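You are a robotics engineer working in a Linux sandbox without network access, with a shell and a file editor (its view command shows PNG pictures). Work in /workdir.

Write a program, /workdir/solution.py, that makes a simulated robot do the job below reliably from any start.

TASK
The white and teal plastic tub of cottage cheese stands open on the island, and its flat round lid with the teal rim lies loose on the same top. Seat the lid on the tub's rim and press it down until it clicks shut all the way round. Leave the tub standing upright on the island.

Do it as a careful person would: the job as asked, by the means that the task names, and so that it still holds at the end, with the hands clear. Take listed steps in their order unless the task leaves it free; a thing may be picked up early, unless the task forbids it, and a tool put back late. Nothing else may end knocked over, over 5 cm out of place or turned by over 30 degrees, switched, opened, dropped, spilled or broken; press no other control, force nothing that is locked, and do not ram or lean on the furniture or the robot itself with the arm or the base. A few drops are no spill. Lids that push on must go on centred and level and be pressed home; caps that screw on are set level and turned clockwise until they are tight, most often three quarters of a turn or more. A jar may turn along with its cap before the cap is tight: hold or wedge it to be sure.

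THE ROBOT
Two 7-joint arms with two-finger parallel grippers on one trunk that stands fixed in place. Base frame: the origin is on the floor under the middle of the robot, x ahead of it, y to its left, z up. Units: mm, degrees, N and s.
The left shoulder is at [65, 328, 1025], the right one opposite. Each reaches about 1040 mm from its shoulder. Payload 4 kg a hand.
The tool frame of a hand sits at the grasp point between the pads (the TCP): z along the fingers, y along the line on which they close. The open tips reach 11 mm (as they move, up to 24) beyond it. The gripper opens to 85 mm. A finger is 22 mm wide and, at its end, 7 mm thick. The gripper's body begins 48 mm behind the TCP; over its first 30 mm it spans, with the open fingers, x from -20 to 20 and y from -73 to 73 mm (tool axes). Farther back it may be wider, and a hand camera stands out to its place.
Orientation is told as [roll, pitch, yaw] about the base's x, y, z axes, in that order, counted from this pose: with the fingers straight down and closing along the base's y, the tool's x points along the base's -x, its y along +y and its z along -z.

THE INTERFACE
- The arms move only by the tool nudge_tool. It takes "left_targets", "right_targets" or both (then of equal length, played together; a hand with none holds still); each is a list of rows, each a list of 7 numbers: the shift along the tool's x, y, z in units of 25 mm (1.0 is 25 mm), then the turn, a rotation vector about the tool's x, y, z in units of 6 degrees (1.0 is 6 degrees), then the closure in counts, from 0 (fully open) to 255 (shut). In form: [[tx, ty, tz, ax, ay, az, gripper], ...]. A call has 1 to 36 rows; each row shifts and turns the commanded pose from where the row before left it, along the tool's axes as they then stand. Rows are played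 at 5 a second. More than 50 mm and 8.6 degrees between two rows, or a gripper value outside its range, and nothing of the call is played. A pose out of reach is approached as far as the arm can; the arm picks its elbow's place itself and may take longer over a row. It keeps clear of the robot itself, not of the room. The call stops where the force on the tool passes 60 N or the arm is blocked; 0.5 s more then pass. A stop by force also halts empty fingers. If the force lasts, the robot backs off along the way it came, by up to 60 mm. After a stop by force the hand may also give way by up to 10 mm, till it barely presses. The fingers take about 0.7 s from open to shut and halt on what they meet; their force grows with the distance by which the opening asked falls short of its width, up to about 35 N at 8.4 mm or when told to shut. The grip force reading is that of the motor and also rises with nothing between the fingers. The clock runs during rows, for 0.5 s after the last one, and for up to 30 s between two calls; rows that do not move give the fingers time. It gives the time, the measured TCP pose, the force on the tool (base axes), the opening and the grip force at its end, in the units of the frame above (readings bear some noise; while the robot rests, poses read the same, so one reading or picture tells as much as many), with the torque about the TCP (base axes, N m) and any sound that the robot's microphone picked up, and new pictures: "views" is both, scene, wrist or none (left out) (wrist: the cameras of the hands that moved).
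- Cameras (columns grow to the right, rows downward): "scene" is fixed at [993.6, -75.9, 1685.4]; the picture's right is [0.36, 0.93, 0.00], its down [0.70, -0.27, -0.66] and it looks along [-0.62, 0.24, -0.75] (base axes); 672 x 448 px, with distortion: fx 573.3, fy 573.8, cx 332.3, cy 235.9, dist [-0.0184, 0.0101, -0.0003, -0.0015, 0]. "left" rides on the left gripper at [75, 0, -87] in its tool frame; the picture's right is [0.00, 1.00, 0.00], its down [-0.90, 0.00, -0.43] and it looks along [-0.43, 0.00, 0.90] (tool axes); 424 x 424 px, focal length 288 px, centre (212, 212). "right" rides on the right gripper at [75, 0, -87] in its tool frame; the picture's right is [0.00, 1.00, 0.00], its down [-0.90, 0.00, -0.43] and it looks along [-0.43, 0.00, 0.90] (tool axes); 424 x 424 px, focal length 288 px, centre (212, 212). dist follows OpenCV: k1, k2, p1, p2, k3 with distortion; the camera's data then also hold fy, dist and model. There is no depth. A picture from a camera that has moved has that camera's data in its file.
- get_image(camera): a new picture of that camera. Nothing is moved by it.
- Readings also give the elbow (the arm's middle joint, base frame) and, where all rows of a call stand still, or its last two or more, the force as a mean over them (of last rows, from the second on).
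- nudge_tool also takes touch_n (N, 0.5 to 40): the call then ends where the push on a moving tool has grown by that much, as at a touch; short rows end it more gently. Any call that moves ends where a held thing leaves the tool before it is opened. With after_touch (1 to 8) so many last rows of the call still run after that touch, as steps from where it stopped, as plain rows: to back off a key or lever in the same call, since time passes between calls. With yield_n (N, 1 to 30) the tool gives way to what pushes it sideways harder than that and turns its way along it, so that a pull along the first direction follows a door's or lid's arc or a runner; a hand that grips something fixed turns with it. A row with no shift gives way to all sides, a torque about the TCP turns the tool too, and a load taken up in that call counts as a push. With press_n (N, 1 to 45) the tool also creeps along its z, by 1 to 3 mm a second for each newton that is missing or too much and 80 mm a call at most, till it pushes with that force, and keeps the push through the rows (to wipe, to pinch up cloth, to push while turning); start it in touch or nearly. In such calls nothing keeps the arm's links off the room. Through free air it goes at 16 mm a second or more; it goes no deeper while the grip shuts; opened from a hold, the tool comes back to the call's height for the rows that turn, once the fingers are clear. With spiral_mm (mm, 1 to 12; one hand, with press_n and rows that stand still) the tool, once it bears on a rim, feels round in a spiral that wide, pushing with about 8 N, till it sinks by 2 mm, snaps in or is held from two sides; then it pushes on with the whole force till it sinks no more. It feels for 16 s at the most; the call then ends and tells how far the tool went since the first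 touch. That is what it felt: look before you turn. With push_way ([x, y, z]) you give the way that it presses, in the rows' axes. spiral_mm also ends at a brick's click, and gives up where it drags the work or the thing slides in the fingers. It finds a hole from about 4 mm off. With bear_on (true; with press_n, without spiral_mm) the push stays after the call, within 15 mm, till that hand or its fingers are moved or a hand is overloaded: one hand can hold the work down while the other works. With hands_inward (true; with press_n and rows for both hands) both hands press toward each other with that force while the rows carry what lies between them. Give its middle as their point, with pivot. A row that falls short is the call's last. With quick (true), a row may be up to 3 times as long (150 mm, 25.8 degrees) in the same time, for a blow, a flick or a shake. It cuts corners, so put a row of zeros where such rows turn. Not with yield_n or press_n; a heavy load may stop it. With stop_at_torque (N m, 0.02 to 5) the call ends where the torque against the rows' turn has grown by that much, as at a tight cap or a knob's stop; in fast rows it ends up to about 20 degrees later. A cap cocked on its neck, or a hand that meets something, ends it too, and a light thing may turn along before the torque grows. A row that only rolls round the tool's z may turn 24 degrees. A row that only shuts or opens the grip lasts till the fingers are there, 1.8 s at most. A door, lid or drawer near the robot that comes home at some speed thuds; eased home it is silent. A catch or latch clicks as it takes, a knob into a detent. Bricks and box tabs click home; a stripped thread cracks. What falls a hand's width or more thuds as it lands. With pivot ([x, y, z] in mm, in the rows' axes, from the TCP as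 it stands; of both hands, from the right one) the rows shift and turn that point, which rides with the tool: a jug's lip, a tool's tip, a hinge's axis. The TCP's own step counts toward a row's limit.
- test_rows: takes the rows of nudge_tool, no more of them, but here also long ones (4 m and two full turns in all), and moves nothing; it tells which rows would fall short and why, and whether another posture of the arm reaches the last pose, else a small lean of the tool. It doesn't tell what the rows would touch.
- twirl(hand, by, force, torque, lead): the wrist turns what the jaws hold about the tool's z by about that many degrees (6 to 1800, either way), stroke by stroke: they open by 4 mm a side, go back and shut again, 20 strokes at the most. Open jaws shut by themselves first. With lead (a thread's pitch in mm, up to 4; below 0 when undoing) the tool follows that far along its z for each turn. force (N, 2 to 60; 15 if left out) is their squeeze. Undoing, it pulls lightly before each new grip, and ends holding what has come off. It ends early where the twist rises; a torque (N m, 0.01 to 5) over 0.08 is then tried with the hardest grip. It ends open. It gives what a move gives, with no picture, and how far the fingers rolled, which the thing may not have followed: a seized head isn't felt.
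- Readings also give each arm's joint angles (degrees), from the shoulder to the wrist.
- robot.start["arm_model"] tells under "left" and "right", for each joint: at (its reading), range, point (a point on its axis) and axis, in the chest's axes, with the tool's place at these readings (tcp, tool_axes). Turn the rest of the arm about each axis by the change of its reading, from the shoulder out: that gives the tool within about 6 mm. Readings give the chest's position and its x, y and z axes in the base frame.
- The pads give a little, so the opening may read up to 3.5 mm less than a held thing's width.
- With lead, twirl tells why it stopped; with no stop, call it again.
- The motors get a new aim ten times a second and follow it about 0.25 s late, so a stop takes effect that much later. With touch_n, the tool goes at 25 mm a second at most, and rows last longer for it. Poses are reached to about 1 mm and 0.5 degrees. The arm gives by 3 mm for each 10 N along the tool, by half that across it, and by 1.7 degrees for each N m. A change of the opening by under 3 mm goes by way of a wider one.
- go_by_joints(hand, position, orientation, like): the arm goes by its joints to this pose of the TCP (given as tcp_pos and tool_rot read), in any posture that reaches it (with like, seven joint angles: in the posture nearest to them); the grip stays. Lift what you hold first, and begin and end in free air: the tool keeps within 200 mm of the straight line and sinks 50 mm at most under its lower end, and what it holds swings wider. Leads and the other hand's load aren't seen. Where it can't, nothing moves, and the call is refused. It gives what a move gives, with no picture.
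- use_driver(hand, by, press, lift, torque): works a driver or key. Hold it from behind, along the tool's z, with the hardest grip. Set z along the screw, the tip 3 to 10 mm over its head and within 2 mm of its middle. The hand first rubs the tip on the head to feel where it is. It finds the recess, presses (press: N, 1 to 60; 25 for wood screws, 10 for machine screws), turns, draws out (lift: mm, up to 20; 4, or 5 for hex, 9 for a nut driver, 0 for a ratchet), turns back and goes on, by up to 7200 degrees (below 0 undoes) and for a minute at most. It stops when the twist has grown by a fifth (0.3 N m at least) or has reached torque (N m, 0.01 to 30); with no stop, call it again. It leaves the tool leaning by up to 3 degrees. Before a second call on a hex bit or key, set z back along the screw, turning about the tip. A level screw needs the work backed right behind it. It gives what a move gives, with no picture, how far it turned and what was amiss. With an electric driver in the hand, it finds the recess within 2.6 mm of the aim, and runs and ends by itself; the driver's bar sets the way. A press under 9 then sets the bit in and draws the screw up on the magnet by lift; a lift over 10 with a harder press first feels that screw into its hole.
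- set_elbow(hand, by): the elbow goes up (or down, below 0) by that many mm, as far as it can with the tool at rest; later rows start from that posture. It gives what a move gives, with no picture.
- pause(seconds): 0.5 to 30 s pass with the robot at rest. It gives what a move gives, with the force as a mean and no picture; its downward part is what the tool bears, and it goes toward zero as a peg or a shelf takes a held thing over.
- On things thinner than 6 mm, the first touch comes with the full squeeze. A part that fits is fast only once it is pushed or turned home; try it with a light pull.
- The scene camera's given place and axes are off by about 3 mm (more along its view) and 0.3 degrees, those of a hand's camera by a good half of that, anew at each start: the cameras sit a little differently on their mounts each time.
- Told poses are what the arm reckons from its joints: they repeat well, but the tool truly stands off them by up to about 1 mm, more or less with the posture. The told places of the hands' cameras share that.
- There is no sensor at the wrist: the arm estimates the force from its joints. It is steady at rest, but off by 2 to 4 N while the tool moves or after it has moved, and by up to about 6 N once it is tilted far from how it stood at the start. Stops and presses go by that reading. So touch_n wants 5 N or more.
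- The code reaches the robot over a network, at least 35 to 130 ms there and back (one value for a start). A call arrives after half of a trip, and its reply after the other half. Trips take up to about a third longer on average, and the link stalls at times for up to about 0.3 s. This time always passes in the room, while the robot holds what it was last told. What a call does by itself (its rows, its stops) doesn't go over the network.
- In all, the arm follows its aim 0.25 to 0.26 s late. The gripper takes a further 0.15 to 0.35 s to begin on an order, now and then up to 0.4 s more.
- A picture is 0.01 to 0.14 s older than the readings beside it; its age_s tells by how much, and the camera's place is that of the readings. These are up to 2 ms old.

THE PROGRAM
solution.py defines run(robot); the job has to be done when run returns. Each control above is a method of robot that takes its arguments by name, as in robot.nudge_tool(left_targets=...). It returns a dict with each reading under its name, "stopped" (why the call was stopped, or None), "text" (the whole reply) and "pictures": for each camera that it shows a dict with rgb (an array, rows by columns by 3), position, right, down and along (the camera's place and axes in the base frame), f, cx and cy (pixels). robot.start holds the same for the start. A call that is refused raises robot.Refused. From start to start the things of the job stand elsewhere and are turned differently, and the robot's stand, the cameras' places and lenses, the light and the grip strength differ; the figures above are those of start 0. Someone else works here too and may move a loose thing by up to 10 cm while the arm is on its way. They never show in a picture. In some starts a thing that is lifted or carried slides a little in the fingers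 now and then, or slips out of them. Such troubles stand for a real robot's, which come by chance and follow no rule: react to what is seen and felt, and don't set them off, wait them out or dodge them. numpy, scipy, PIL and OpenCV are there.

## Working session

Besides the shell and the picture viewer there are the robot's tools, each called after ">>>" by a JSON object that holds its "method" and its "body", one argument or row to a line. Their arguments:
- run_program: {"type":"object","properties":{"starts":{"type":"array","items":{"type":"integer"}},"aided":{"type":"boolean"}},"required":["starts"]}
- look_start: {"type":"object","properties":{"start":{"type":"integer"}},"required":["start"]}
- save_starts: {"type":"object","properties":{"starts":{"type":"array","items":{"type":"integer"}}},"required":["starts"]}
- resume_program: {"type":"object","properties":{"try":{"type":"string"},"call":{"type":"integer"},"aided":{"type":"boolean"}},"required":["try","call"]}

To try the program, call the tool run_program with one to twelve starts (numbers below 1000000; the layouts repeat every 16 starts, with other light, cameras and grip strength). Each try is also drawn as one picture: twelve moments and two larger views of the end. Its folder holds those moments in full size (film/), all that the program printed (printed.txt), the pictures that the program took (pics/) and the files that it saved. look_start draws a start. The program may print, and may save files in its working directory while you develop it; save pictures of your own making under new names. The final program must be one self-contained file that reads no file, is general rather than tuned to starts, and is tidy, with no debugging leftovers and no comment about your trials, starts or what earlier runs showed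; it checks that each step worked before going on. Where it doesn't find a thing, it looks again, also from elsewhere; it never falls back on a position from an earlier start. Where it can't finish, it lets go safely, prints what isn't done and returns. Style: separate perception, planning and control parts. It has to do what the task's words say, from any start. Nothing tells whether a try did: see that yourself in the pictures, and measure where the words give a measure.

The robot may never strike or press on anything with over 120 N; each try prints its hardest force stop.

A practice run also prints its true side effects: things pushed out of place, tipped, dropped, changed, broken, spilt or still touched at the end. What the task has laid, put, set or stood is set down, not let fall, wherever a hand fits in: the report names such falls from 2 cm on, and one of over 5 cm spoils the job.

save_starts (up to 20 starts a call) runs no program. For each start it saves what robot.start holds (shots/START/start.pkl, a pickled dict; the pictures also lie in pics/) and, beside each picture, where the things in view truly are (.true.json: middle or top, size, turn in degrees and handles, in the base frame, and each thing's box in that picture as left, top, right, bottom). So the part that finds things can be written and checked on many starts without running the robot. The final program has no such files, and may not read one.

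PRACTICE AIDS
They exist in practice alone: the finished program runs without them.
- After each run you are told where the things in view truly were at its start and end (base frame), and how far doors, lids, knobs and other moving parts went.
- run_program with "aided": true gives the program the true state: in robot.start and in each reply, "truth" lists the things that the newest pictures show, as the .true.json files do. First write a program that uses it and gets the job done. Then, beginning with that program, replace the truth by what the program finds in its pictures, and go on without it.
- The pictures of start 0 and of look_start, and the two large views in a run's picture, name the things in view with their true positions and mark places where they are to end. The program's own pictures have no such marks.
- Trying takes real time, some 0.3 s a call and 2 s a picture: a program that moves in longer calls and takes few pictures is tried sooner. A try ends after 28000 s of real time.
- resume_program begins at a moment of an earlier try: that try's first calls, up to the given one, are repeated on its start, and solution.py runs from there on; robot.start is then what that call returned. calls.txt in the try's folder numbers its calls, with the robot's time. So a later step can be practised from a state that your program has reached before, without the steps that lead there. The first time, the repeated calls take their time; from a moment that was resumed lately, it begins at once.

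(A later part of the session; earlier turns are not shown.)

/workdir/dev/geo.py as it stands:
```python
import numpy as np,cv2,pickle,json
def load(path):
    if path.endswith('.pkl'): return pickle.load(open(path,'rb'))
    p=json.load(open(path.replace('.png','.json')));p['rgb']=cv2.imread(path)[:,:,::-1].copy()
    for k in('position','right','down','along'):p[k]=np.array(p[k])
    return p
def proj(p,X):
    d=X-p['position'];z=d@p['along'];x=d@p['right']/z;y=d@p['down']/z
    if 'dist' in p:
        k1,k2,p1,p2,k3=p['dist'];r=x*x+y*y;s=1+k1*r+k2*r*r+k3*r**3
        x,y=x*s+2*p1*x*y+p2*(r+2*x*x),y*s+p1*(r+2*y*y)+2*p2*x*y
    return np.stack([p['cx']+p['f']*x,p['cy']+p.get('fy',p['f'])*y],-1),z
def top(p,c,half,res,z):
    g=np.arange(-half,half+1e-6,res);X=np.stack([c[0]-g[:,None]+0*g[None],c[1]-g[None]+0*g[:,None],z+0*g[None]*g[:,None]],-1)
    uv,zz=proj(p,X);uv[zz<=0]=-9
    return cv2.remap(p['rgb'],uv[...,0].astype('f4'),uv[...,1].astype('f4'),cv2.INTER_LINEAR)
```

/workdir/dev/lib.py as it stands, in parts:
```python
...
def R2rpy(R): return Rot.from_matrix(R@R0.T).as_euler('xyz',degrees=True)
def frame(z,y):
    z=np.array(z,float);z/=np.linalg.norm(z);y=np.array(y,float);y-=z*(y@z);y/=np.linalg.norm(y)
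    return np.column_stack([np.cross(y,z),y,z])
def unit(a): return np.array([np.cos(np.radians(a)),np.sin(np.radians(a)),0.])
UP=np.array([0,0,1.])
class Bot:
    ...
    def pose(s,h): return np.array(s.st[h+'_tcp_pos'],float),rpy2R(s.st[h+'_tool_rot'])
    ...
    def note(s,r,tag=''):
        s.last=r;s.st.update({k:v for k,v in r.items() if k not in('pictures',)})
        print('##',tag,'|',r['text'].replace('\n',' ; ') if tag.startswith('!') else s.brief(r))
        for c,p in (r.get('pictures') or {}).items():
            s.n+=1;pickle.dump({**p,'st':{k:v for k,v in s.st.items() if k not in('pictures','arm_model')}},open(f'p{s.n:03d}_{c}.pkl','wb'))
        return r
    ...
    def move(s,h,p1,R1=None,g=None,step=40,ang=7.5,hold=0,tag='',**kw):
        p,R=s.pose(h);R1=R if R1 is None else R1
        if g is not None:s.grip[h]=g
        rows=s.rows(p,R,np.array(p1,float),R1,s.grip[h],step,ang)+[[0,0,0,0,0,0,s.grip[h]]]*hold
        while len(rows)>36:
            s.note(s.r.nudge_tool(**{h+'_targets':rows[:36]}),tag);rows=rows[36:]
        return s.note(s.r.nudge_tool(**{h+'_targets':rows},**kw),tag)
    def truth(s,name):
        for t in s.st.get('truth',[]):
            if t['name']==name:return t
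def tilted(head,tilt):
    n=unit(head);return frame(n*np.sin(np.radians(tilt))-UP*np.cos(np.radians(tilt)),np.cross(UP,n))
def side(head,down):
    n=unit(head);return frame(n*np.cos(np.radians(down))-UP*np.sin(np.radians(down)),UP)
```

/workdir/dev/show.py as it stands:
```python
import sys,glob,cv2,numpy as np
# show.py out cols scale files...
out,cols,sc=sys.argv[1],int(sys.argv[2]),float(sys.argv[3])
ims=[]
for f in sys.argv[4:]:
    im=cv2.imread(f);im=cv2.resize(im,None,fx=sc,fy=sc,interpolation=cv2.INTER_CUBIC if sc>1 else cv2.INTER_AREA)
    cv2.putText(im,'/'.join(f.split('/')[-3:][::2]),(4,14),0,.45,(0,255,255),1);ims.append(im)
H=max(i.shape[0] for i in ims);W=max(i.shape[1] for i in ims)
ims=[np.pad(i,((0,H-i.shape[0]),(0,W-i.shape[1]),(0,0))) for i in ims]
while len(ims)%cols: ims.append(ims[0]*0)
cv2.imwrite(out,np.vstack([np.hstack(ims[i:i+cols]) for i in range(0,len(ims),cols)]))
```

>>> {"method": "resume_program", "body": {
  "try": "runs/005_start0",
  "call": 11,
  "aided": true
}}

```text
start 0: the program ran to its end; ended at 42 s after 20 calls; force stops 0; side effects: none; picture: runs/007_start0/film.png
truly, at the start (base frame, mm): dairy tub middle [709.0, 247.0, 969.0], turned 84.0 degrees; lid middle [643.0, -64.0, 919.0], turned -45.0 degrees
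truly, at the end (base frame, mm): dairy tub middle [709.0, 248.0, 969.0], turned 84.0 degrees; lid middle [709.0, 248.0, 1023.0], turned -46.0 degrees
ort by 8.0 mm and 1.0 degrees) TRUE dairy tub[709.0, 247.0, 969.0]t0 lid[611.0, -98.0, 1077.0]t1
## over | t=28.4 Rtcp_pos=[668.4,204.6,1066.6] Rtool_rot=[81.0,-0.1,-45.1] Rwrist_force=[3.8,1.8,-1.3] Rft_torque=[0.18,-0.09,-0.02] Rfinger_gap=9.2 Rgrip_force=35.0
   lid [711.0, 246.0, 1056.0] 10 tub [709.0, 247.0, 969.0]
## over | t=30.1 Rtcp_pos=[664.8,207.4,1050.3] Rtool_rot=[81.0,-0.1,-44.9] Rwrist_force=[4.3,2.3,-0.7] Rft_torque=[0.04,0.22,0.15] Rfinger_gap=9.2 Rgrip_force=35.0
   lid [708.0, 248.0, 1039.0] 11 tub [709.0, 247.0, 969.0]
## down | t=31.6 Rtcp_pos=[666.1,206.3,1044.7] Rtool_rot=[81.9,-0.1,-44.8] Rwrist_force=[2.4,2.7,3.4] Rft_torque=[0.31,0.01,0.25] Rfinger_gap=9.2 Rgrip_force=34.6
   lid [709.0, 248.0, 1035.0] 9 tub [709.0, 247.0, 969.0]
## open | t=33.4 Rtcp_pos=[665.4,206.5,1040.6] Rtool_rot=[80.5,0.3,-45.3] Rwrist_force=[2.1,1.4,4.6] Rmean force=[1.88,1.26,4.85] Rft_torque=[0.06,0.21,0.1] Rfinger_gap=16.1 Rgrip_force=0.0
   lid [709.0, 248.0, 1031.0] 11 tub [709.0, 248.0, 969.0]
## back | t=34.7 Rtcp_pos=[662.9,203.5,1037.7] Rtool_rot=[80.8,-0.2,-44.8] Rwrist_force=[3.9,2.5,1.8] Rft_torque=[0.16,0.16,0.13] Rfinger_gap=15.6 Rgrip_force=0.1
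   lid [709.0, 248.0, 1028.0] 8 tub [709.0, 248.0, 969.0]
## back | t=36.2 Rtcp_pos=[658.1,200.1,1040.9] Rtool_rot=[81.0,0.0,-45.3] Rwrist_force=[3.7,2.3,-1.1] Rft_torque=[0.15,0.15,0.03] Rfinger_gap=15.2 Rgrip_force=0.1
   lid [709.0, 248.0, 1027.0] 7 tub [709.0, 248.0, 969.0]
## back | t=37.5 Rtcp_pos=[655.7,196.2,1040.8] Rtool_rot=[81.1,0.0,-44.8] Rwrist_force=[3.6,2.3,-1.1] Rft_torque=[0.17,0.16,-0.07] Rfinger_gap=15.2 Rgrip_force=0.1
   lid [709.0, 248.0, 1023.0] 0 tub [709.0, 248.0, 969.0]
## back | t=39.3 Rtcp_pos=[637.1,177.5,1040.1] Rtool_rot=[80.5,-0.2,-45.2] Rwrist_force=[2.3,2.2,-0.7] Rft_torque=[0.1,0.11,-0.03] Rfinger_gap=15.2 Rgrip_force=0.0
   lid [709.0, 248.0, 1023.0] 0 tub [709.0, 248.0, 969.0]
## back | t=40.8 Rtcp_pos=[560.0,100.1,1080.8] Rtool_rot=[81.3,0.3,-44.7] Rwrist_force=[3.0,1.2,-1.2] Rft_torque=[0.18,0.1,0.04] Rfinger_gap=15.2 Rgrip_force=0.0
   lid [709.0, 248.0, 1023.0] 0 tub [709.0, 248.0, 969.0]
## look | t=42.2 Ltcp_pos=[628.8,324.1,1094.4] Ltool_rot=[0.1,-54.5,-44.7] Lwrist_force=[2.0,-2.0,-3.3] Lft_torque=[-0.11,-0.15,-0.3] Lfinger_gap=85.1 Lgrip_force=0.0 left hand out of reach,approached as far as the arm can=row 4 (row 4: joint 7 at its end (1 is at the shoulder); short by 1.0 mm and 4.0 degrees) TRUE dairy tub[709.0, 248.0, 969.0]t0 lid[709.0, 248.0, 1023.0]t0
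```

```bash
cd /workdir; head -1 runs/007_start0/printed.txt;  python3 dev/show.py dev/v.png 4 1 $(ls runs/007_start0/pics/*left.png | tail -11)
```

```text
## look | t=26.0 Ltcp_pos=[624.6,321.5,1096.0] Ltool_rot=[-0.8,-34.7,-43.7] Lwrist_force=[0.8,-2.5,-2.0] Lft_torque=[0.21,0.04,-0.24] Lfinger_gap=85.1 Lgrip_force=0.0 left hand out of reach,approached as far as the arm can=row 10 (row 10: joint 7 at its end (1 is at the shoulder); short by 8.0 mm and 1.0 degrees) TRUE dairy tub[709.0, 247.0, 969.0]t0 lid[611.0, -98.0, 1077.0]t1
```

View /workdir/dev/v.png

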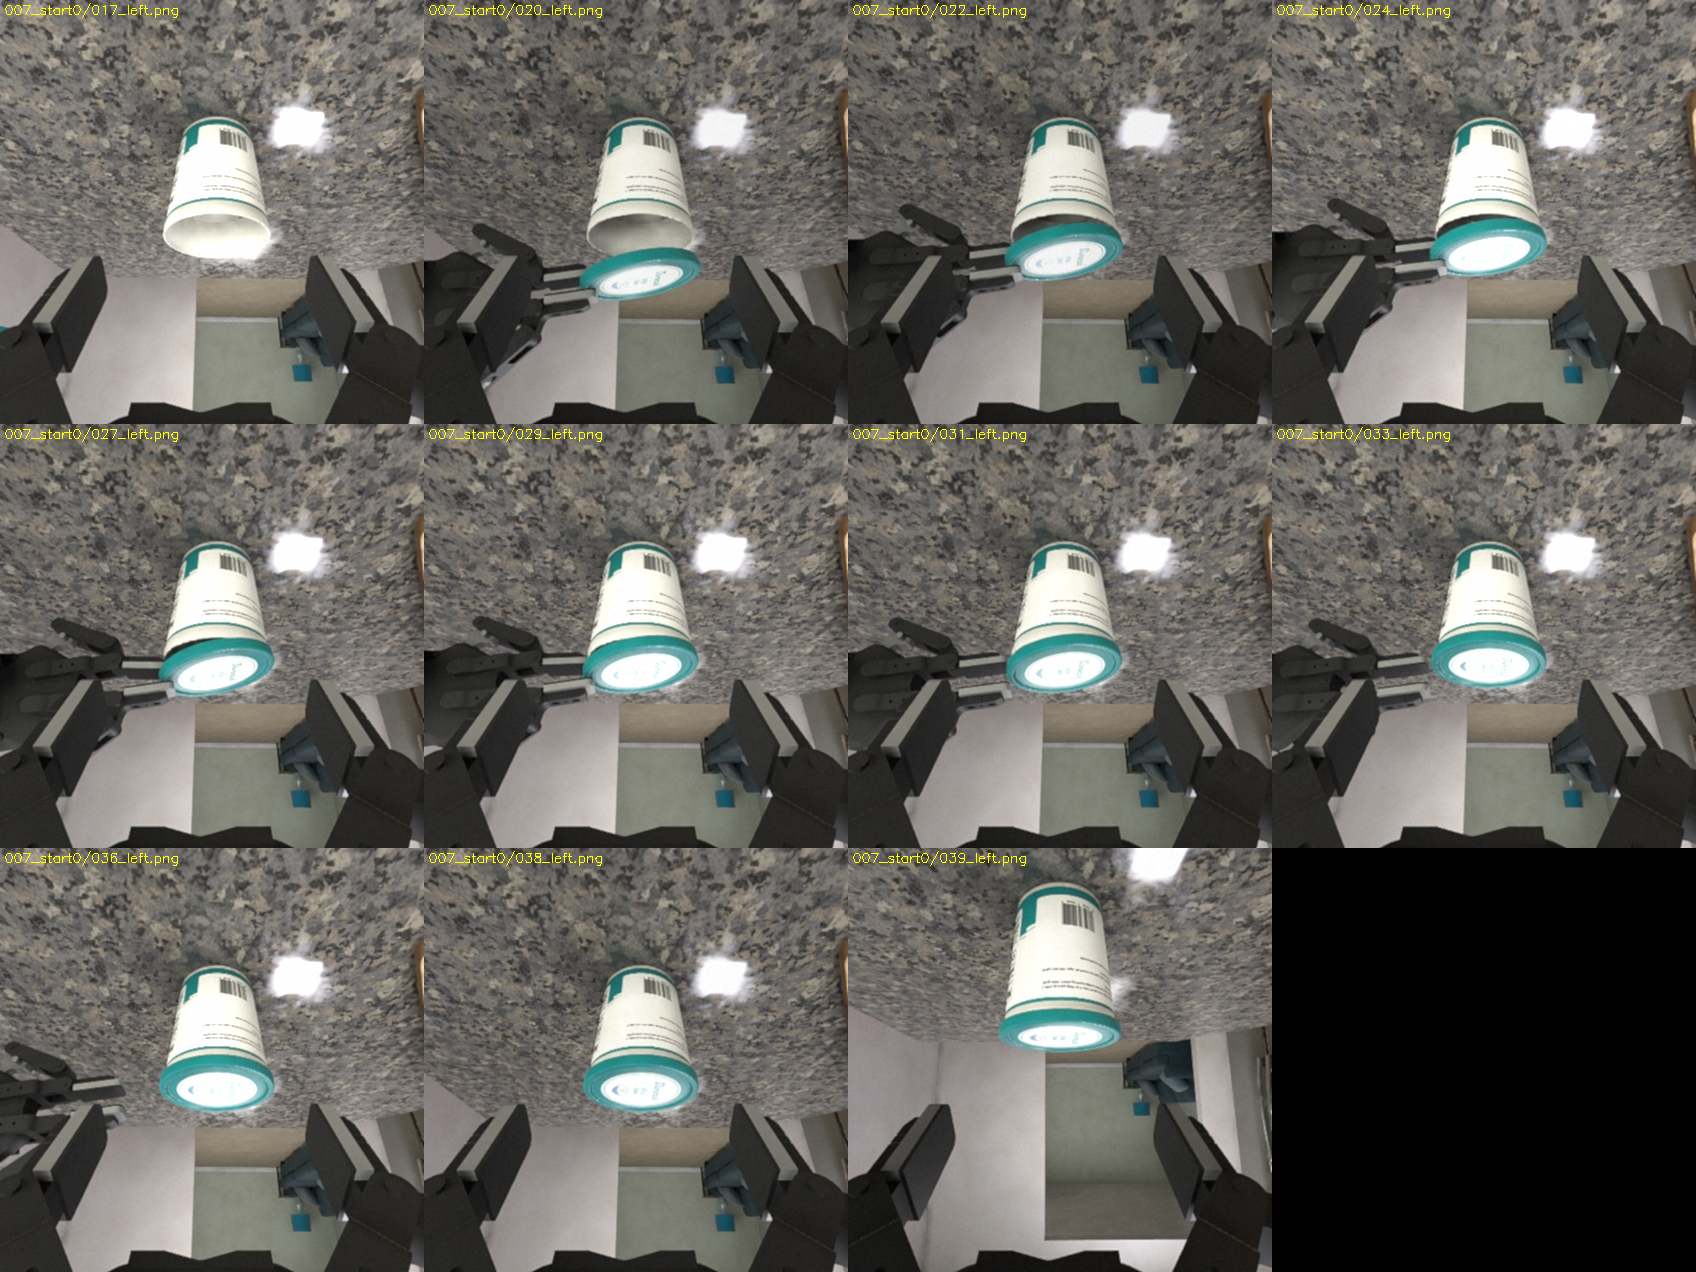

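```bash
cd /workdir; tail -3 runs/007_start0/calls.txt; cat > dev/e6.py <<'E'
def run(robot):
    b=Bot(robot);b.grip['right']=210
    tub=np.array([709,248,1027.7]);b.mute=['right']
    R=tilted(-10,25)
    p=tub-R[:,2]*24-R[:,0]*11
    b.move('left',p+UP*60,R,g=255,views='wrist',tag='over')
    b.move('left',p+UP*6,R,step=15,hold=3,views='wrist',tag='over')
    for k in range(0,9):
        r=b.move('left',p-UP*2*k,R,step=2,hold=3,views='wrist',tag=f'k{k}')
    b.move('left',p+UP*40,R,step=10,views='wrist',tag='up')
E
cat dev/lib.py dev/e6.py > solution.py
```

```text
29 40.8 s nudge_tool
30 40.9 s get_image
31 42.2 s nudge_tool
```

>>> {"method": "resume_program", "body": {
  "try": "runs/007_start0",
  "call": 29,
  "aided": true
}}

```text
start 0: the program ran to its end; ended at 64 s after 12 calls; force stops 1, the hardest at 61 N; side effects: none; picture: runs/008_start0/film.png
truly, at the start (base frame, mm): dairy tub middle [709.0, 247.0, 969.0], turned 84.0 degrees; lid middle [643.0, -64.0, 919.0], turned -45.0 degrees
truly, at the end (base frame, mm): dairy tub middle [709.0, 247.0, 969.0], turned 84.0 degrees; lid middle [709.0, 247.0, 1022.0], turned -46.0 degrees
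## k2 | t=49.3 Ltcp_pos=[708.3,247.8,1053.4] Ltool_rot=[-0.1,-25.5,-9.6] Lwrist_force=[-0.2,0.1,5.4] Lmean force=[-0.47,-0.32,5.41] Lft_torque=[-0.24,-0.49,-0.26] Lfinger_gap=0.0 Lgrip_force=25.1 TRUE dairy tub[709.0, 248.0, 969.0]t0 lid[708.0, 248.0, 1023.0]t0
## k3 | t=51.1 Ltcp_pos=[708.4,247.5,1052.3] Ltool_rot=[0.3,-25.2,-10.3] Lwrist_force=[1.7,0.4,11.2] Lmean force=[0.38,0.16,11.86] Lft_torque=[-0.11,-0.09,-0.26] Lfinger_gap=0.0 Lgrip_force=25.2 heard=snap TRUE dairy tub[709.0, 248.0, 969.0]t0 lid[709.0, 248.0, 1022.0]t0
## k4 | t=53.1 Ltcp_pos=[708.3,247.8,1052.2] Ltool_rot=[-0.2,-25.7,-10.1] Lwrist_force=[1.1,-1.1,19.3] Lmean force=[1.18,-0.89,19.12] Lft_torque=[0.06,0.11,-0.26] Lfinger_gap=0.0 Lgrip_force=24.9 TRUE dairy tub[709.0, 248.0, 969.0]t0 lid[709.0, 248.0, 1022.0]t0
## k5 | t=55.3 Ltcp_pos=[708.5,247.6,1052.1] Ltool_rot=[0.1,-25.1,-10.0] Lwrist_force=[0.7,-1.1,29.0] Lmean force=[1.08,-0.91,29.24] Lft_torque=[0.13,-0.09,-0.21] Lfinger_gap=0.0 Lgrip_force=24.9 TRUE dairy tub[709.0, 248.0, 969.0]t0 lid[709.0, 248.0, 1022.0]t0
## k6 | t=57.7 Ltcp_pos=[708.2,247.6,1051.9] Ltool_rot=[0.1,-25.8,-10.0] Lwrist_force=[1.1,-0.3,44.8] Lmean force=[1.08,-0.29,44.75] Lft_torque=[0.07,0.14,-0.28] Lfinger_gap=0.0 Lgrip_force=25.0 TRUE dairy tub[709.0, 248.0, 969.0]t0 lid[709.0, 248.0, 1022.0]t0
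## k7 | stopped=stopped in row 8 (left hand): the force on the tool passed its limit at 61 N (the readings are from after the stop); the commanded pose is now the measured one t=59.7 Ltcp_pos=[708.9,249.2,1052.6] Ltool_rot=[-0.2,-26.0,-9.7] Lwrist_force=[-1.1,-0.5,2.8] Lmean force=[1.44,0.3,60.59] Lft_torque=[-0.02,-0.02,-0.3] Lfinger_gap=0.0 Lgrip_force=24.6 stops so far=1,the hardest at 61 N stopped in row 8 (left hand)=the force on the tool passed its limit at 61 N (the readings are from after the stop); the commanded pose is now the measured one TRUE dairy tub[709.0, 248.0, 969.0]t0 lid[709.0, 248.0, 1022.0]t0
## k8 | t=62.5 Ltcp_pos=[708.9,249.0,1052.1] Ltool_rot=[0.0,-26.0,-9.8] Lwrist_force=[-0.6,1.3,21.6] Lmean force=[-0.48,1.32,21.67] Lft_torque=[0.17,0.07,-0.1] Lfinger_gap=0.0 Lgrip_force=24.5 stops so far=1,the hardest at 61 N TRUE dairy tub[709.0, 247.0, 969.0]t0 lid[709.0, 247.0, 1022.0]t0
## up | t=64.0 Ltcp_pos=[709.3,245.8,1078.1] Ltool_rot=[-0.3,-24.0,-10.0] Lwrist_force=[0.9,-0.7,0.0] Lft_torque=[0.07,0.04,-0.18] Lfinger_gap=0.0 Lgrip_force=28.0 stops so far=1,the hardest at 61 N TRUE dairy tub[709.0, 247.0, 969.0]t0 lid[709.0, 247.0, 1022.0]t0
```

```bash
cd /workdir; tail -13 runs/008_start0/calls.txt | head -7; cat > dev/e7.py <<'E'
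def run(robot):
    b=Bot(robot);b.grip['right']=210;b.grip['left']=255
    tub=np.array([709,247.5,1026.7]);b.mute=['right']
    R=tilted(-10,25)
    p=tub-R[:,2]*24-R[:,0]*11
    b.move('left',p+UP*15,R,step=10,tag='up')
    for a in range(0,360,60):
        q=p+unit(a)*28
        b.move('left',q+UP*5,R,step=10,tag='over')
        rows=[[0,0,0,0,0,0,255]]*8
        b.note(robot.nudge_tool(left_targets=rows,press_n=28,push_way=[float(v) for v in R.T@-UP],views='wrist'),f'press{a}')
        b.move('left',q+UP*12,R,step=10,tag='up')
    b.move('left',tub+unit(150)*130+UP*70,tilted(-30,45),g=0,views='wrist',tag='look')
    b.mute=['left'];n=unit(45);R=side(45,0)
    p=tub-n*(46+24)-UP*4.7
    b.move('right',p-n*40,R,g=170,tag='pre')
    b.move('right',p,R,step=8,tag='pre')
    b.move('right',p+UP*16,R,step=2,tag='pry')
    r=robot.get_image(camera='left');print(r['truth'])
    b.move('right',p,R,step=2,tag='pry')
    b.move('right',p-n*40,R,step=8,views='both',tag='out')
E
cat dev/lib.py dev/e7.py > solution.py
```

```text
29 40.8 s nudge_tool
30 42.4 s nudge_tool
31 44.4 s nudge_tool
32 46.1 s nudge_tool
33 47.7 s nudge_tool
34 49.3 s nudge_tool
35 51.1 s nudge_tool
```

>>> {"method": "resume_program", "body": {
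  "try": "runs/008_start0",
  "call": 35,
  "aided": true
}}

```text
start 0: the program ran to its end; ended at 90 s after 26 calls; force stops 0; side effects: yoghurt tub was pushed out of place; picture: runs/009_start0/film.png
truly, at the start (base frame, mm): dairy tub middle [709.0, 247.0, 969.0], turned 84.0 degrees; lid middle [643.0, -64.0, 919.0], turned -45.0 degrees
truly, at the end (base frame, mm): dairy tub middle [660.0, 264.0, 969.0], turned 94.0 degrees; lid middle [660.0, 264.0, 1022.0], turned -36.0 degrees
[0.9,0.8,3.2] Lft_torque=[0.07,-0.09,-0.22] Lfinger_gap=0.0 Lgrip_force=28.5
## press240 | t=73.3 Ltcp_pos=[694.7,224.9,1053.0] Ltool_rot=[0.2,-25.9,-9.9] Lwrist_force=[2.5,1.5,25.3] Lmean force=[2.77,1.42,23.15] Lft_torque=[-0.01,-0.45,-0.12] Lfinger_gap=0.0 Lgrip_force=24.3 TRUE dairy tub[666.0, 236.0, 974.0]t12 lid[672.0, 227.0, 1027.0]t12
## up | t=74.3 Ltcp_pos=[694.6,224.2,1053.4] Ltool_rot=[-0.1,-24.1,-9.9] Lwrist_force=[0.7,-0.2,11.8] Lft_torque=[0.2,-0.1,-0.09] Lfinger_gap=0.0 Lgrip_force=24.7
## over | t=75.5 Ltcp_pos=[722.5,222.1,1049.7] Ltool_rot=[-0.6,-24.3,-9.9] Lwrist_force=[0.9,-0.9,-2.4] Lft_torque=[-0.04,-0.01,-0.31] Lfinger_gap=0.0 Lgrip_force=28.5
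## press300 | t=77.7 Ltcp_pos=[724.2,221.4,1009.1] Ltool_rot=[-0.4,-24.5,-10.0] Lwrist_force=[6.0,-1.9,9.5] Lmean force=[1.99,-1.31,1.58] Lft_torque=[0.26,0.21,-0.23] Lfinger_gap=0.0 Lgrip_force=28.2 TRUE dairy tub[657.0, 245.0, 969.0]t0 lid[657.0, 245.0, 1022.0]t0
## up | t=79.5 Ltcp_pos=[720.8,223.9,1058.2] Ltool_rot=[-0.1,-25.0,-10.0] Lwrist_force=[-1.4,0.5,-2.0] Lft_torque=[0.0,-0.22,-0.29] Lfinger_gap=0.0 Lgrip_force=27.9
## look | t=81.2 Ltcp_pos=[595.2,312.0,1097.2] Ltool_rot=[0.3,-45.1,-30.1] Lwrist_force=[1.3,-1.1,-2.0] Lft_torque=[0.04,-0.06,-0.37] Lfinger_gap=85.1 Lgrip_force=0.0 TRUE dairy tub[653.0, 246.0, 969.0]t0 lid[653.0, 246.0, 1022.0]t0
## pre | t=82.5 Rtcp_pos=[631.3,169.3,1022.0] Rtool_rot=[90.0,0.1,-45.2] Rwrist_force=[2.6,1.8,-1.1] Rft_torque=[0.28,-0.09,0.02] Rfinger_gap=28.4 Rgrip_force=0.2
## pre | t=84.2 Rtcp_pos=[659.7,197.6,1022.1] Rtool_rot=[90.0,0.0,-45.2] Rwrist_force=[2.6,-0.6,0.4] Rft_torque=[0.06,-0.03,-0.04] Rfinger_gap=28.4 Rgrip_force=0.1
## pry | t=86.4 Rtcp_pos=[658.6,199.1,1036.8] Rtool_rot=[89.7,0.0,-45.0] Rwrist_force=[2.2,2.2,-4.9] Rft_torque=[0.25,-0.02,-0.1] Rfinger_gap=28.8 Rgrip_force=2.1
[{'name': 'dairy tub', 'centre': [660.0, 263.0, 970.0], 'size': [90.0, 90.0, 109.0], 'yaw': 94.0, 'tilt': 3, 'foot_top_z': [913.0, 1027.0]}, {'name': 'lid', 'centre': [660.0, 266.0, 1024.0], 'size': [98.0, 98.0, 10.0], 'yaw': -36.0, 'tilt': 3, 'foot_top_z': [1015.0, 1032.0]}]
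## pry | t=88.7 Rtcp_pos=[660.2,197.7,1022.8] Rtool_rot=[90.1,-0.1,-44.7] Rwrist_force=[3.0,2.2,-0.6] Rft_torque=[0.23,0.08,0.09] Rfinger_gap=28.4 Rgrip_force=0.0
## out | t=90.5 Rtcp_pos=[631.3,169.2,1022.2] Rtool_rot=[90.0,-0.1,-45.2] Rwrist_force=[3.3,1.8,-1.5] Rft_torque=[0.37,-0.01,0.03] Rfinger_gap=28.4 Rgrip_force=0.0 TRUE dairy tub[660.0, 264.0, 969.0]t0 lid[660.0, 264.0, 1022.0]t0
```

```bash
cd /workdir; head -16 runs/009_start0/printed.txt | cut -c1-330
```

```text
## up | t=52.1 Ltcp_pos=[709.8,248.5,1058.7] Ltool_rot=[-0.2,-24.6,-10.1] Lwrist_force=[0.1,-0.9,-2.1] Lft_torque=[0.1,-0.03,-0.31] Lfinger_gap=0.0 Lgrip_force=28.4
## over | t=53.5 Ltcp_pos=[737.0,249.0,1057.4] Ltool_rot=[0.2,-25.0,-9.7] Lwrist_force=[-1.1,0.0,-1.9] Lft_torque=[-0.06,-0.27,-0.27] Lfinger_gap=0.0 Lgrip_force=28.1
## press0 | t=55.7 Ltcp_pos=[735.8,247.5,1051.7] Ltool_rot=[0.1,-26.5,-9.8] Lwrist_force=[0.6,0.2,28.3] Lmean force=[0.28,-0.07,17.91] Lft_torque=[0.14,-0.02,-0.23] Lfinger_gap=0.0 Lgrip_force=24.9 TRUE dairy tub[709.0, 248.0, 969.0]t0 lid[709.0, 248.0, 1022.0]t0
## up | t=56.7 Ltcp_pos=[737.0,247.5,1052.2] Ltool_rot=[-0.3,-24.0,-9.8] Lwrist_force=[-0.4,0.2,14.7] Lft_torque=[0.1,0.14,-0.36] Lfinger_gap=0.0 Lgrip_force=24.9
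## over | t=57.9 Ltcp_pos=[724.3,270.3,1052.5] Ltool_rot=[-0.2,-24.8,-10.3] Lwrist_force=[3.8,-4.5,5.6] Lft_torque=[0.19,0.0,-0.21] Lfinger_gap=0.0 Lgrip_force=25.1
## press60 | t=60.1 Ltcp_pos=[723.8,270.2,1052.1] Ltool_rot=[0.2,-25.8,-10.4] Lwrist_force=[3.1,-1.5,27.7] Lmean force=[2.8,-1.62,23.42] Lft_torque=[0.19,-0.01,-0.25] Lfinger_gap=0.0 Lgrip_force=24.8 TRUE dairy tub[698.0, 265.0, 969.0]t0 lid[698.0, 265.0, 1022.0]t0
## up | t=61.0 Ltcp_pos=[724.2,270.3,1052.4] Ltool_rot=[0.1,-24.5,-10.1] Lwrist_force=[5.0,-6.2,12.1] Lft_torque=[0.11,0.2,-0.08] Lfinger_gap=0.0 Lgrip_force=24.8
## over | t=62.2 Ltcp_pos=[694.7,275.6,1052.7] Ltool_rot=[0.0,-24.4,-9.8] Lwrist_force=[3.7,-0.5,3.1] Lft_torque=[-0.11,-0.09,-0.11] Lfinger_gap=0.0 Lgrip_force=24.5
## press120 | t=64.4 Ltcp_pos=[693.9,275.6,1051.9] Ltool_rot=[0.3,-25.5,-9.8] Lwrist_force=[4.3,4.0,28.4] Lmean force=[3.72,3.07,23.07] Lft_torque=[-0.19,-0.13,-0.23] Lfinger_gap=0.0 Lgrip_force=24.6 TRUE dairy tub[670.0, 269.0, 969.0]t0 lid[670.0, 269.0, 1022.0]t0
## up | t=65.4 Ltcp_pos=[694.8,275.2,1052.5] Ltool_rot=[-0.1,-24.2,-9.9] Lwrist_force=[2.5,3.9,12.4] Lft_torque=[0.21,-0.02,-0.15] Lfinger_gap=0.0 Lgrip_force=24.9
## over | t=66.8 Ltcp_pos=[681.2,245.3,1052.8] Ltool_rot=[-0.1,-24.5,-9.9] Lwrist_force=[2.7,1.9,4.0] Lft_torque=[0.0,0.26,-0.17] Lfinger_gap=0.0 Lgrip_force=24.9
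## press180 | t=69.0 Ltcp_pos=[680.8,245.1,1052.1] Ltool_rot=[-0.1,-25.7,-10.1] Lwrist_force=[2.3,3.3,27.7] Lmean force=[1.95,3.3,22.82] Lft_torque=[0.01,-0.1,-0.21] Lfinger_gap=0.0 Lgrip_force=24.7 TRUE dairy tub[658.0, 247.0, 969.0]t0 lid[658.0, 247.0, 1022.0]t0
## up | t=70.0 Ltcp_pos=[681.3,245.0,1052.3] Ltool_rot=[0.0,-24.2,-10.1] Lwrist_force=[2.6,-1.1,10.2] Lft_torque=[-0.14,-0.09,-0.18] Lfinger_gap=0.0 Lgrip_force=25.2
## over | t=71.1 Ltcp_pos=[694.5,226.0,1053.7] Ltool_rot=[-0.1,-24.3,-9.9] Lwrist_force=[0.9,0.8,3.2] Lft_torque=[0.07,-0.09,-0.22] Lfinger_gap=0.0 Lgrip_force=28.5
## press240 | t=73.3 Ltcp_pos=[694.7,224.9,1053.0] Ltool_rot=[0.2,-25.9,-9.9] Lwrist_force=[2.5,1.5,25.3] Lmean force=[2.77,1.42,23.15] Lft_torque=[-0.01,-0.45,-0.12] Lfinger_gap=0.0 Lgrip_force=24.3 TRUE dairy tub[666.0, 236.0, 974.0]t12 lid[672.0, 227.0, 1027.0]t12
## up | t=74.3 Ltcp_pos=[694.6,224.2,1053.4] Ltool_rot=[-0.1,-24.1,-9.9] Lwrist_force=[0.7,-0.2,11.8] Lft_torque=[0.2,-0.1,-0.09] Lfinger_gap=0.0 Lgrip_force=24.7
```

```bash
cd /workdir; python3 - <<'E'
import sys;sys.path.insert(0,'dev')
from geo import *
for s in range(16):
    d=pickle.load(open(f'shots/{s}/start.pkl','rb'));print(s,d['left_joint angles'],d['right_joint angles'])
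def back(p,u,v,z):
    r=p['along']+p['right']*(u-p['cx'])/p['f']+p['down']*(v-p['cy'])/p['f'];return p['position']+r*(z-p['position'][2])/r[2]
d=pickle.load(open('shots/0/start.pkl','rb'))['pictures']
for uv in((0,80),(62,0)):
    X=back(d['right'],*uv,0);print(X,(X[0]+X[1])*.707)
for uv in((60,448),(290,150)):
    X=back(d['scene'],*uv,0);print(X,(X[0]+X[1])*.707)
d=pickle.load(open('shots/8/start.pkl','rb'))['pictures']
for uv in((5,365),(670,100)):
    X=back(d['scene'],*uv,0);print(X)
E
cat > dev/e8.py <<'E'
SH={'left':np.array([65,328,1025.]),'right':np.array([65,-328,1025.])}
def flipped(head,tilt):
    n=unit(head);return frame(n*np.sin(np.radians(tilt))-UP*np.cos(np.radians(tilt)),-np.cross(UP,n))
def lookpose(h,T,dist):
    d=T-SH[h];head=np.degrees(np.arctan2(d[1],d[0]))
    for obl in range(0,60,3):
        R=flipped(head,25.4+obl);al=R@np.array([-.43,0,.903])
        p=T-al*dist-R@np.array([75,0,-87.])
        if np.linalg.norm(p-R[:,2]*310-SH[h])<705: return p,R
def run(robot):
    b=Bot(robot);b.brief=lambda r:str([r[k] for k in r if 'angles' in k or 'reach' in k or k=='stopped'])
    tub=np.array(b.truth('dairy tub')['centre'])+UP*54.3
    lid=np.array(b.truth('lid')['centre']) if b.truth('lid') else np.array([679,-99,919.])
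    b.note(robot.nudge_tool(left_targets=[[0,0,0,0,0,-3.5,0]]*8,right_targets=[[0,0,0,0,0,3.5,0]]*8),'flip')
    for h,T,dist in(('right',lid,480),('right',lid,260),('right',lid,480),('left',tub,400),('left',tub,220)):
        p,R=lookpose(h,T,dist)
        if h=='left' and dist==400:
            p0,R_=b.pose('right');b.move('right',[400,-350,1250],flipped(0,25),tag='park')
        b.move(h,p,R,views='wrist' if dist!=220 else 'both',tag=h)
    r=robot.test_rows(left_targets=[[0,0,8,0,0,0,0],[8,0,0,0,0,0,0],[8,0,0,0,0,0,0],[8,0,0,0,0,0,0]]);print({k:v for k,v in r.items()})
    r=robot.test_rows(left_targets=[[0,0,1,0,0,0,0]]);print({k:v for k,v in r.items()})
E
cat dev/lib.py dev/e8.py > solution.py
```

```text
0 [107.3, -12.4, 62.9, 74.8, 11.7, 110.5, 139.1] [40.6, 14.8, -1.6, 67.9, 0.4, 97.2, 138.0]
1 [75.2, -12.1, 56.2, 87.0, 10.2, 99.7, 162.0] [44.3, 17.3, 0.6, 69.7, -0.2, 93.1, 136.3]
2 [35.1, -0.4, 6.6, 79.2, -0.1, 101.2, 151.5] [12.6, 19.0, -24.6, 69.1, 7.8, 93.5, 144.5]
3 [24.4, 6.7, -11.4, 69.8, 1.4, 103.6, 144.7] [-15.5, 15.4, -50.2, 78.1, 11.7, 91.9, 146.7]
4 [25.9, 0.4, -3.4, 82.3, 0.0, 97.4, 150.6] [6.9, 15.8, -26.3, 73.5, 6.9, 92.3, 148.0]
5 [28.7, 4.1, -4.1, 75.6, 0.3, 100.1, 147.2] [2.4, 15.7, -31.5, 74.3, 8.1, 92.2, 147.5]
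6 [24.8, 6.8, -11.2, 72.4, 1.4, 100.9, 144.3] [29.4, 4.3, -3.2, 74.4, 0.2, 101.3, 147.4]
7 [6.5, 7.5, -14.0, 82.5, 1.8, 90.2, 159.8] [34.7, 8.5, -0.8, 66.7, 0.0, 105.0, 144.4]
8 [13.3, 17.7, -21.7, 70.5, 6.5, 92.8, 146.4] [-26.7, 16.4, -62.9, 80.1, 14.6, 92.1, 145.3]
9 [32.1, 11.4, -7.8, 65.7, 1.6, 103.0, 140.6] [30.1, 5.8, -3.4, 69.7, 0.3, 104.6, 146.6]
10 [16.1, 15.5, 43.8, 75.7, -10.7, 92.9, -153.9] [45.6, 19.3, 0.7, 61.5, -0.2, 99.2, 135.1]
11 [14.8, 3.4, -18.2, 81.1, 1.1, 95.6, 147.0] [34.0, 5.7, 0.3, 73.8, 0.0, 100.4, 146.3]
12 [56.0, -7.3, 27.3, 77.4, 3.5, 108.9, 152.3] [41.2, 15.0, -1.1, 72.8, 0.3, 92.2, 137.7]
13 [-23.3, 5.3, 26.5, 75.3, -2.4, 100.0, -130.7] [34.4, 4.1, 1.7, 80.0, -0.2, 95.8, 147.4]
14 [-63.1, 20.8, -100.9, 83.0, 20.4, 100.4, 145.2] [38.8, 12.5, -1.5, 76.1, 0.3, 91.4, 139.8]
15 [-33.7, 9.4, -58.6, 78.3, 8.1, 96.6, 156.3] [3.0, 16.3, -31.7, 73.6, 8.5, 92.4, 146.7]
[ 317.69471874 -888.90375104    0.        ] -403.8447858393814
[  58.85513365 -586.1567866     0.        ] -372.8022686365193
[  86.80014576 -586.8001791     0.        ] -353.50002357297717
[-958.02015857  481.0508954     0.        ] -337.21726906018324
[-4.30658401e+02 -8.57749851e+02  2.27373675e-13]
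[-420.25409024 2660.03070683    0.        ]
```

>>> {"method": "run_program", "body": {
  "starts": [8],
  "aided": true
}}

```text
start 8: the program ran to its end; ended at 16 s after 9 calls; force stops 0; side effects: none; picture: runs/010_start8/film.png
truly, at the start (base frame, mm): dairy tub middle [701.0, -67.0, 969.0], turned 176.0 degrees; lid middle [410.0, 50.0, 919.0], turned -90.0 degrees
truly, at the end (base frame, mm): dairy tub middle [701.0, -67.0, 969.0], turned 176.0 degrees; lid middle [410.0, 50.0, 919.0], turned -90.0 degrees
## flip | [None, [65.0, 21.2, 58.2, 72.6, -18.2, 95.3, 1.4], [69.7, 11.9, 64.2, 83.0, -10.8, 91.7, 5.8]]
## right | [None, [65.0, 21.2, 58.1, 72.6, -18.2, 95.3, 1.5], [84.9, 10.9, 52.2, 58.3, -13.6, 89.6, 9.6]]
## right | [None, [64.9, 21.3, 58.2, 72.6, -18.2, 95.4, 1.5], [90.3, 8.1, 49.8, 102.0, -11.6, 47.3, 11.6]]
## right | [None, [65.0, 21.2, 58.1, 72.6, -18.1, 95.3, 1.5], [83.7, 11.7, 52.5, 57.4, -15.2, 90.5, 10.2]]
## park | [None, [65.0, 21.2, 58.1, 72.6, -18.1, 95.3, 1.5], [76.4, -25.4, 41.6, 85.5, 30.0, 91.2, -27.7]]
## left | [None, [48.0, 31.3, 49.7, 33.2, -35.9, 85.9, 11.5], [76.1, -25.2, 41.4, 85.6, 30.1, 91.2, -28.1]]
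## left | [None, [44.7, 45.2, 46.8, 34.2, -38.5, 82.7, 12.4], [76.1, -25.2, 41.4, 85.5, 30.0, 91.2, -28.0]]
{'stopped': None, 'text': 'left hand would fall short: row 2, 3, 4 (row 2: joint 4 at its end (1 is at the shoulder); short by 171.0 mm and 0.0 degrees; no clear posture reaches the last pose from here)', 'left hand would fall short': 'row 2, 3, 4 (row 2: joint 4 at its end (1 is at the shoulder); short by 171.0 mm and 0.0 degrees; no clear posture reaches the last pose from here)', 'truth': [{'name': 'dairy tub', 'centre': [701.0, -67.0, 969.0], 'size': [90.0, 90.0, 109.0], 'yaw': 176.0, 'tilt': 0, 'foot_top_z': [914.0, 1023.0]}, {'name': 'lid', 'centre': [410.0, 50.0, 919.0], 'size': [98.0, 98.0, 10.0], 'yaw': -90.0, 'tilt': 0, 'foot_top_z': [914.0, 923.0]}], 'pictures': {}}
{'stopped': None, 'text': 'every row is in reach', 'every row is in reach': '', 'truth': [{'name': 'dairy tub', 'centre': [701.0, -67.0, 969.0], 'size': [90.0, 90.0, 109.0], 'yaw': 176.0, 'tilt': 0, 'foot_top_z': [914.0, 1023.0]}, {'name': 'lid', 'centre': [410.0, 50.0, 919.0], 'size': [98.0, 98.0, 10.0], 'yaw': -90.0, 'tilt': 0, 'foot_top_z': [914.0, 923.0]}], 'pictures': {}}
```

```bash
cd /workdir; cat >> dev/lib.py <<'E'
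SH={'left':np.array([65,328,1025.]),'right':np.array([65,-328,1025.])}
def flipped(head,tilt):
    n=unit(head);return frame(n*np.sin(np.radians(tilt))-UP*np.cos(np.radians(tilt)),-np.cross(UP,n))
def lookpose(h,T,dist):
    d=T-SH[h];head=np.degrees(np.arctan2(d[1],d[0]))
    for obl in range(0,60,3):
        R=flipped(head,25.4+obl);al=R@np.array([-.43,0,.903])
        p=T-al*dist-R@np.array([75,0,-87.])
        if np.linalg.norm(p-R[:,2]*310-SH[h])<705: return p,R
class Kin:
    def __init__(s,start,h):
        m=start['arm_model'][h];o=np.array(start['chest position'])
        s.at=np.array(m['at']);s.lim=np.array(m['range']);s.pt=np.array(m['point'])+o;s.ax=np.array(m['axis'])
        s.tcp=np.array(m['tcp'])+o;s.R=np.array(m['tool_axes']).T
    def fk(s,q):
        T=Rot.from_rotvec(s.ax*(q-s.at)[:,None],degrees=True).as_matrix();R=np.eye(3);t=np.zeros(3);P=[];A=[]
        for Ti,p,a in zip(T,s.pt,s.ax):
            P.append(R@p+t);A.append(R@a);t=t+R@(p-Ti@p);R=R@Ti
        return R@s.tcp+t,R@s.R,np.array(P),np.array(A)
    def ik(s,p,R):
        best=None
        for q6 in(60,-60):
          for q7 in(-90,90):
            q=np.array([0,20,0,70,0,q6,q7],float)
            for it in range(60):
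                tp,tR,P,A=s.fk(q);e=np.r_[(p-tp)/300,Rot.from_matrix(R@tR.T).as_rotvec()]
                if np.abs(e).max()<1e-3:break
                J=np.vstack([np.cross(A,tp-P).T/300,A.T]);J[:,2]=0
                d=np.degrees(J.T@np.linalg.solve(J@J.T+1e-3*np.eye(6),e));q+=d*min(1,20/np.abs(d).max());q=(q+180)%360-180
            else: continue
            m=np.minimum(q-s.lim[:,0],s.lim[:,1]-q).min()
            c=abs(q[4])+abs(q[6])
            if m>0 and(best is None or c<best[0]):best=(c,q)
        return None if best is None else best[1]
def gbj(b,h,p,R,tag='gbj'):
    q=Kin(b.r.start,h).ik(np.array(p,float),R);print('ik',None if q is None else q.round())
    return b.note(b.r.go_by_joints(hand=h,position=[float(v) for v in p],orientation=[float(v) for v in R2rpy(R)],like=[float(v) for v in q]),tag)
E
cat > dev/e9.py <<'E'
def run(robot):
    b=Bot(robot);b.brief=lambda r:str([r[k] for k in r if (('angles' in k or 'elbow' in k) and k.startswith(b.h)) or 'reach' in k or k in('stopped','t')])
    tub=np.array(b.truth('dairy tub')['centre'])+UP*54.3
    lid=np.array(b.truth('lid')['centre']) if b.truth('lid') else np.array([679,-99,919.])
    b.h='left';gbj(b,'left',[380,450,1250],flipped(10,35))
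    b.note(robot.get_image(camera='left'),'img')
    b.h='right';gbj(b,'right',*lookpose('right',lid,480))
    b.note(robot.get_image(camera='right'),'img');b.note(robot.get_image(camera='scene'),'img')
    b.move('right',*lookpose('right',lid,260),views='wrist',tag='close')
    n=unit(45 if lid[0]>500 else 90)
    e=lid-n*80 if lid[0]>500 else np.array([450,-200,919.])
    b.move('right',*lookpose('right',e+n*20,240),views='wrist',tag='edge')
    g=e+n*(19-61)
    b.move('right',b.pose('right')[0]+UP*100,tag='up')
    R=side(45 if lid[0]>500 else 80,0)
    if robot.start['right_joint angles'][0]>20: R=R@np.diag([-1,-1,1.])
    gbj(b,'right',g-n*60+UP*200,R)
    b.move('right',g-n*60,R,views='wrist',tag='down')
    b.move('right',g+UP*180,R,tag='up')
    b.h='left'
    b.move('left',*lookpose('left',tub,220),views='both',tag='tub')
    b.h='right'
    d=tub-SH['right'];hd=np.degrees(np.arctan2(d[1],d[0]));R2=side(hd,10)
    if R[2,1]<0:R2=R2@np.diag([-1,-1,1.])
    b.move('right',tub-unit(hd)*150+UP*70,R2,g=225,views='wrist',tag='near')
    b.move('right',tub-unit(hd)*60+UP*35,R2,views='both',tag='over')
    b.note(robot.get_image(camera='left'),'img')
E
cat dev/lib.py dev/e9.py > solution.py
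```

```text
(no output)
```

>>> {"method": "run_program", "body": {
  "starts": [0,8],
  "aided": true
}}

```text
start 0: the program ran to its end; ended at 39 s after 15 calls; force stops 0; side effects: none; picture: runs/011_start0/film.png
truly, at the start (base frame, mm): dairy tub middle [709.0, 247.0, 969.0], turned 84.0 degrees; lid middle [643.0, -64.0, 919.0], turned -45.0 degrees
truly, at the end (base frame, mm): dairy tub middle [709.0, 247.0, 969.0], turned 84.0 degrees; lid middle [643.0, -64.0, 919.0], turned -45.0 degrees
truly, parts that move: island cupboard right door turns from 0 (shut) to 95 (open) degrees: 0 at the start, 0 to 0 on the way, 0 at the end
ik [-32. -19.   0.  94. -13.  72.  23.]
## gbj | [None, 7.0, [-32.3, -18.6, 0.0, 94.0, -13.4, 71.9, 22.9], [-55.9, 263.0, 1424.0]]
## img | [None]
ik [24. 23.  0. 39. -0. 89.  0.]
## gbj | [None, 14.7, [24.3, 23.1, -0.1, 39.1, -0.1, 89.2, 0.2], [212.9, -266.9, 1411.9]]
## img | [None]
## img | [None]
## close | [None, 16.7, [23.6, 23.7, -1.2, 77.6, 0.5, 53.3, -0.1], [217.1, -267.0, 1409.9]]
## edge | [None, 17.7, [21.7, 17.1, -0.7, 91.5, 0.3, 46.0, -0.1], [176.9, -289.1, 1427.0]]
## up | [None, 18.9, [21.7, 14.9, -0.8, 75.7, 0.3, 64.1, -0.1], [163.0, -295.0, 1430.9]]
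ik [ -19.   21.    0.  141.   65.  -82. -107.]
## gbj | [None, 27.2, [-21.1, 21.0, -2.4, 140.9, 65.0, -81.3, -106.0], [197.9, -388.9, 1418.0]]
## down | [None, 28.9, [-20.0, 64.7, -0.5, 139.9, 66.8, -99.7, -67.3], [415.1, -465.1, 1205.1]]
## up | [None, 31.3, [-13.8, 27.5, -7.2, 136.2, 54.0, -77.5, -101.3], [246.9, -381.0, 1398.0]]
## tub | [None, 34.0, [-7.2, 27.4, -26.1, 63.0, 15.7, 67.2, -9.9], [249.0, 359.9, 1400.0]]
## near | [None, 37.0, [32.8, 31.0, -11.9, 109.4, -3.5, -40.0, -81.3], [244.0, -218.1, 1385.9]]
## over | [None, 39.1, [34.5, 42.9, -11.3, 92.8, -3.9, -35.3, -79.6], [298.9, -173.0, 1333.9]]
## img | [None]

start 8: the program ran to its end; ended at 41 s after 15 calls; force stops 0; side effects: none; picture: runs/011_start8/film.png
truly, at the start (base frame, mm): dairy tub middle [701.0, -67.0, 969.0], turned 176.0 degrees; lid middle [410.0, 50.0, 919.0], turned -90.0 degrees
truly, at the end (base frame, mm): dairy tub middle [701.0, -67.0, 969.0], turned 176.0 degrees; lid middle [410.0, 50.0, 919.0], turned -90.0 degrees
ik [-32. -18.   0.  94. -13.  72.  22.]
## gbj | [None, 7.0, [-33.1, -18.5, -0.7, 93.8, -13.3, 72.2, 22.6], [-55.0, 261.2, 1423.9]]
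## img | [None]
ik [47.  9.  0. 57. -0. 89.  1.]
## gbj | [None, 15.0, [43.0, 9.4, -5.6, 56.6, 1.2, 88.8, -0.1], [113.0, -288.0, 1440.0]]
## img | [None]
## img | [None]
## close | [None, 16.9, [45.1, 7.4, -2.3, 100.1, 0.4, 46.9, -0.1], [102.1, -294.8, 1441.8]]
## edge | [None, 18.8, [30.6, -5.4, 9.1, 117.1, 1.2, 42.9, -1.1], [30.1, -353.9, 1444.0]]
## up | [None, 20.0, [30.3, -8.3, 7.9, 100.9, 1.8, 62.1, -1.8], [11.2, -365.0, 1440.9]]
ik [ -40.   35.    0.  107.  114. -108.   56.]
## gbj | [None, 29.8, [-41.0, 35.3, -2.0, 106.8, 114.6, -106.6, 55.5], [240.0, -493.0, 1368.1]]
## down | [None, 31.6, [-42.3, 61.7, -4.1, 106.2, 120.4, -93.1, 77.9], [330.0, -583.0, 1223.7]]
## up | [None, 33.3, [-39.0, 35.1, -8.5, 114.7, 111.3, -96.8, 59.9], [244.2, -486.0, 1369.1]]
## tub | [None, 36.9, [22.3, 46.6, -38.2, 30.7, 32.2, 82.4, -9.1], [343.0, 220.9, 1316.9]]
## near | [None, 39.8, [18.5, 14.6, -3.8, 140.4, 0.3, -54.8, 90.6], [162.1, -301.9, 1432.0]]
## over | [None, 40.9, [19.6, 27.8, -2.9, 127.2, 0.3, -54.9, 91.0], [247.0, -268.9, 1397.0]]
## img | [None]
```

```bash
cd /workdir; sed -i "s/print('ik',None if q is None else q.round())/pass/" dev/lib.py; sed -i "s/print('##',tag,'|',r\['text'\]/(print if not getattr(s,'quiet',0) or r['stopped'] or 'reach' in r['text'] else str.format)('##',tag,'|',r['text']/" dev/lib.py; sed -i "s/b=Bot(robot);b.brief/b=Bot(robot);b.quiet=1;b.brief/" dev/e9.py; cat dev/lib.py dev/e9.py > solution.py;  python3 dev/show.py dev/v.png 4 0.8 $(ls runs/011_start*/pics/*.png | grep -v 000_| grep -v scene)
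```

```text
(no output)
```

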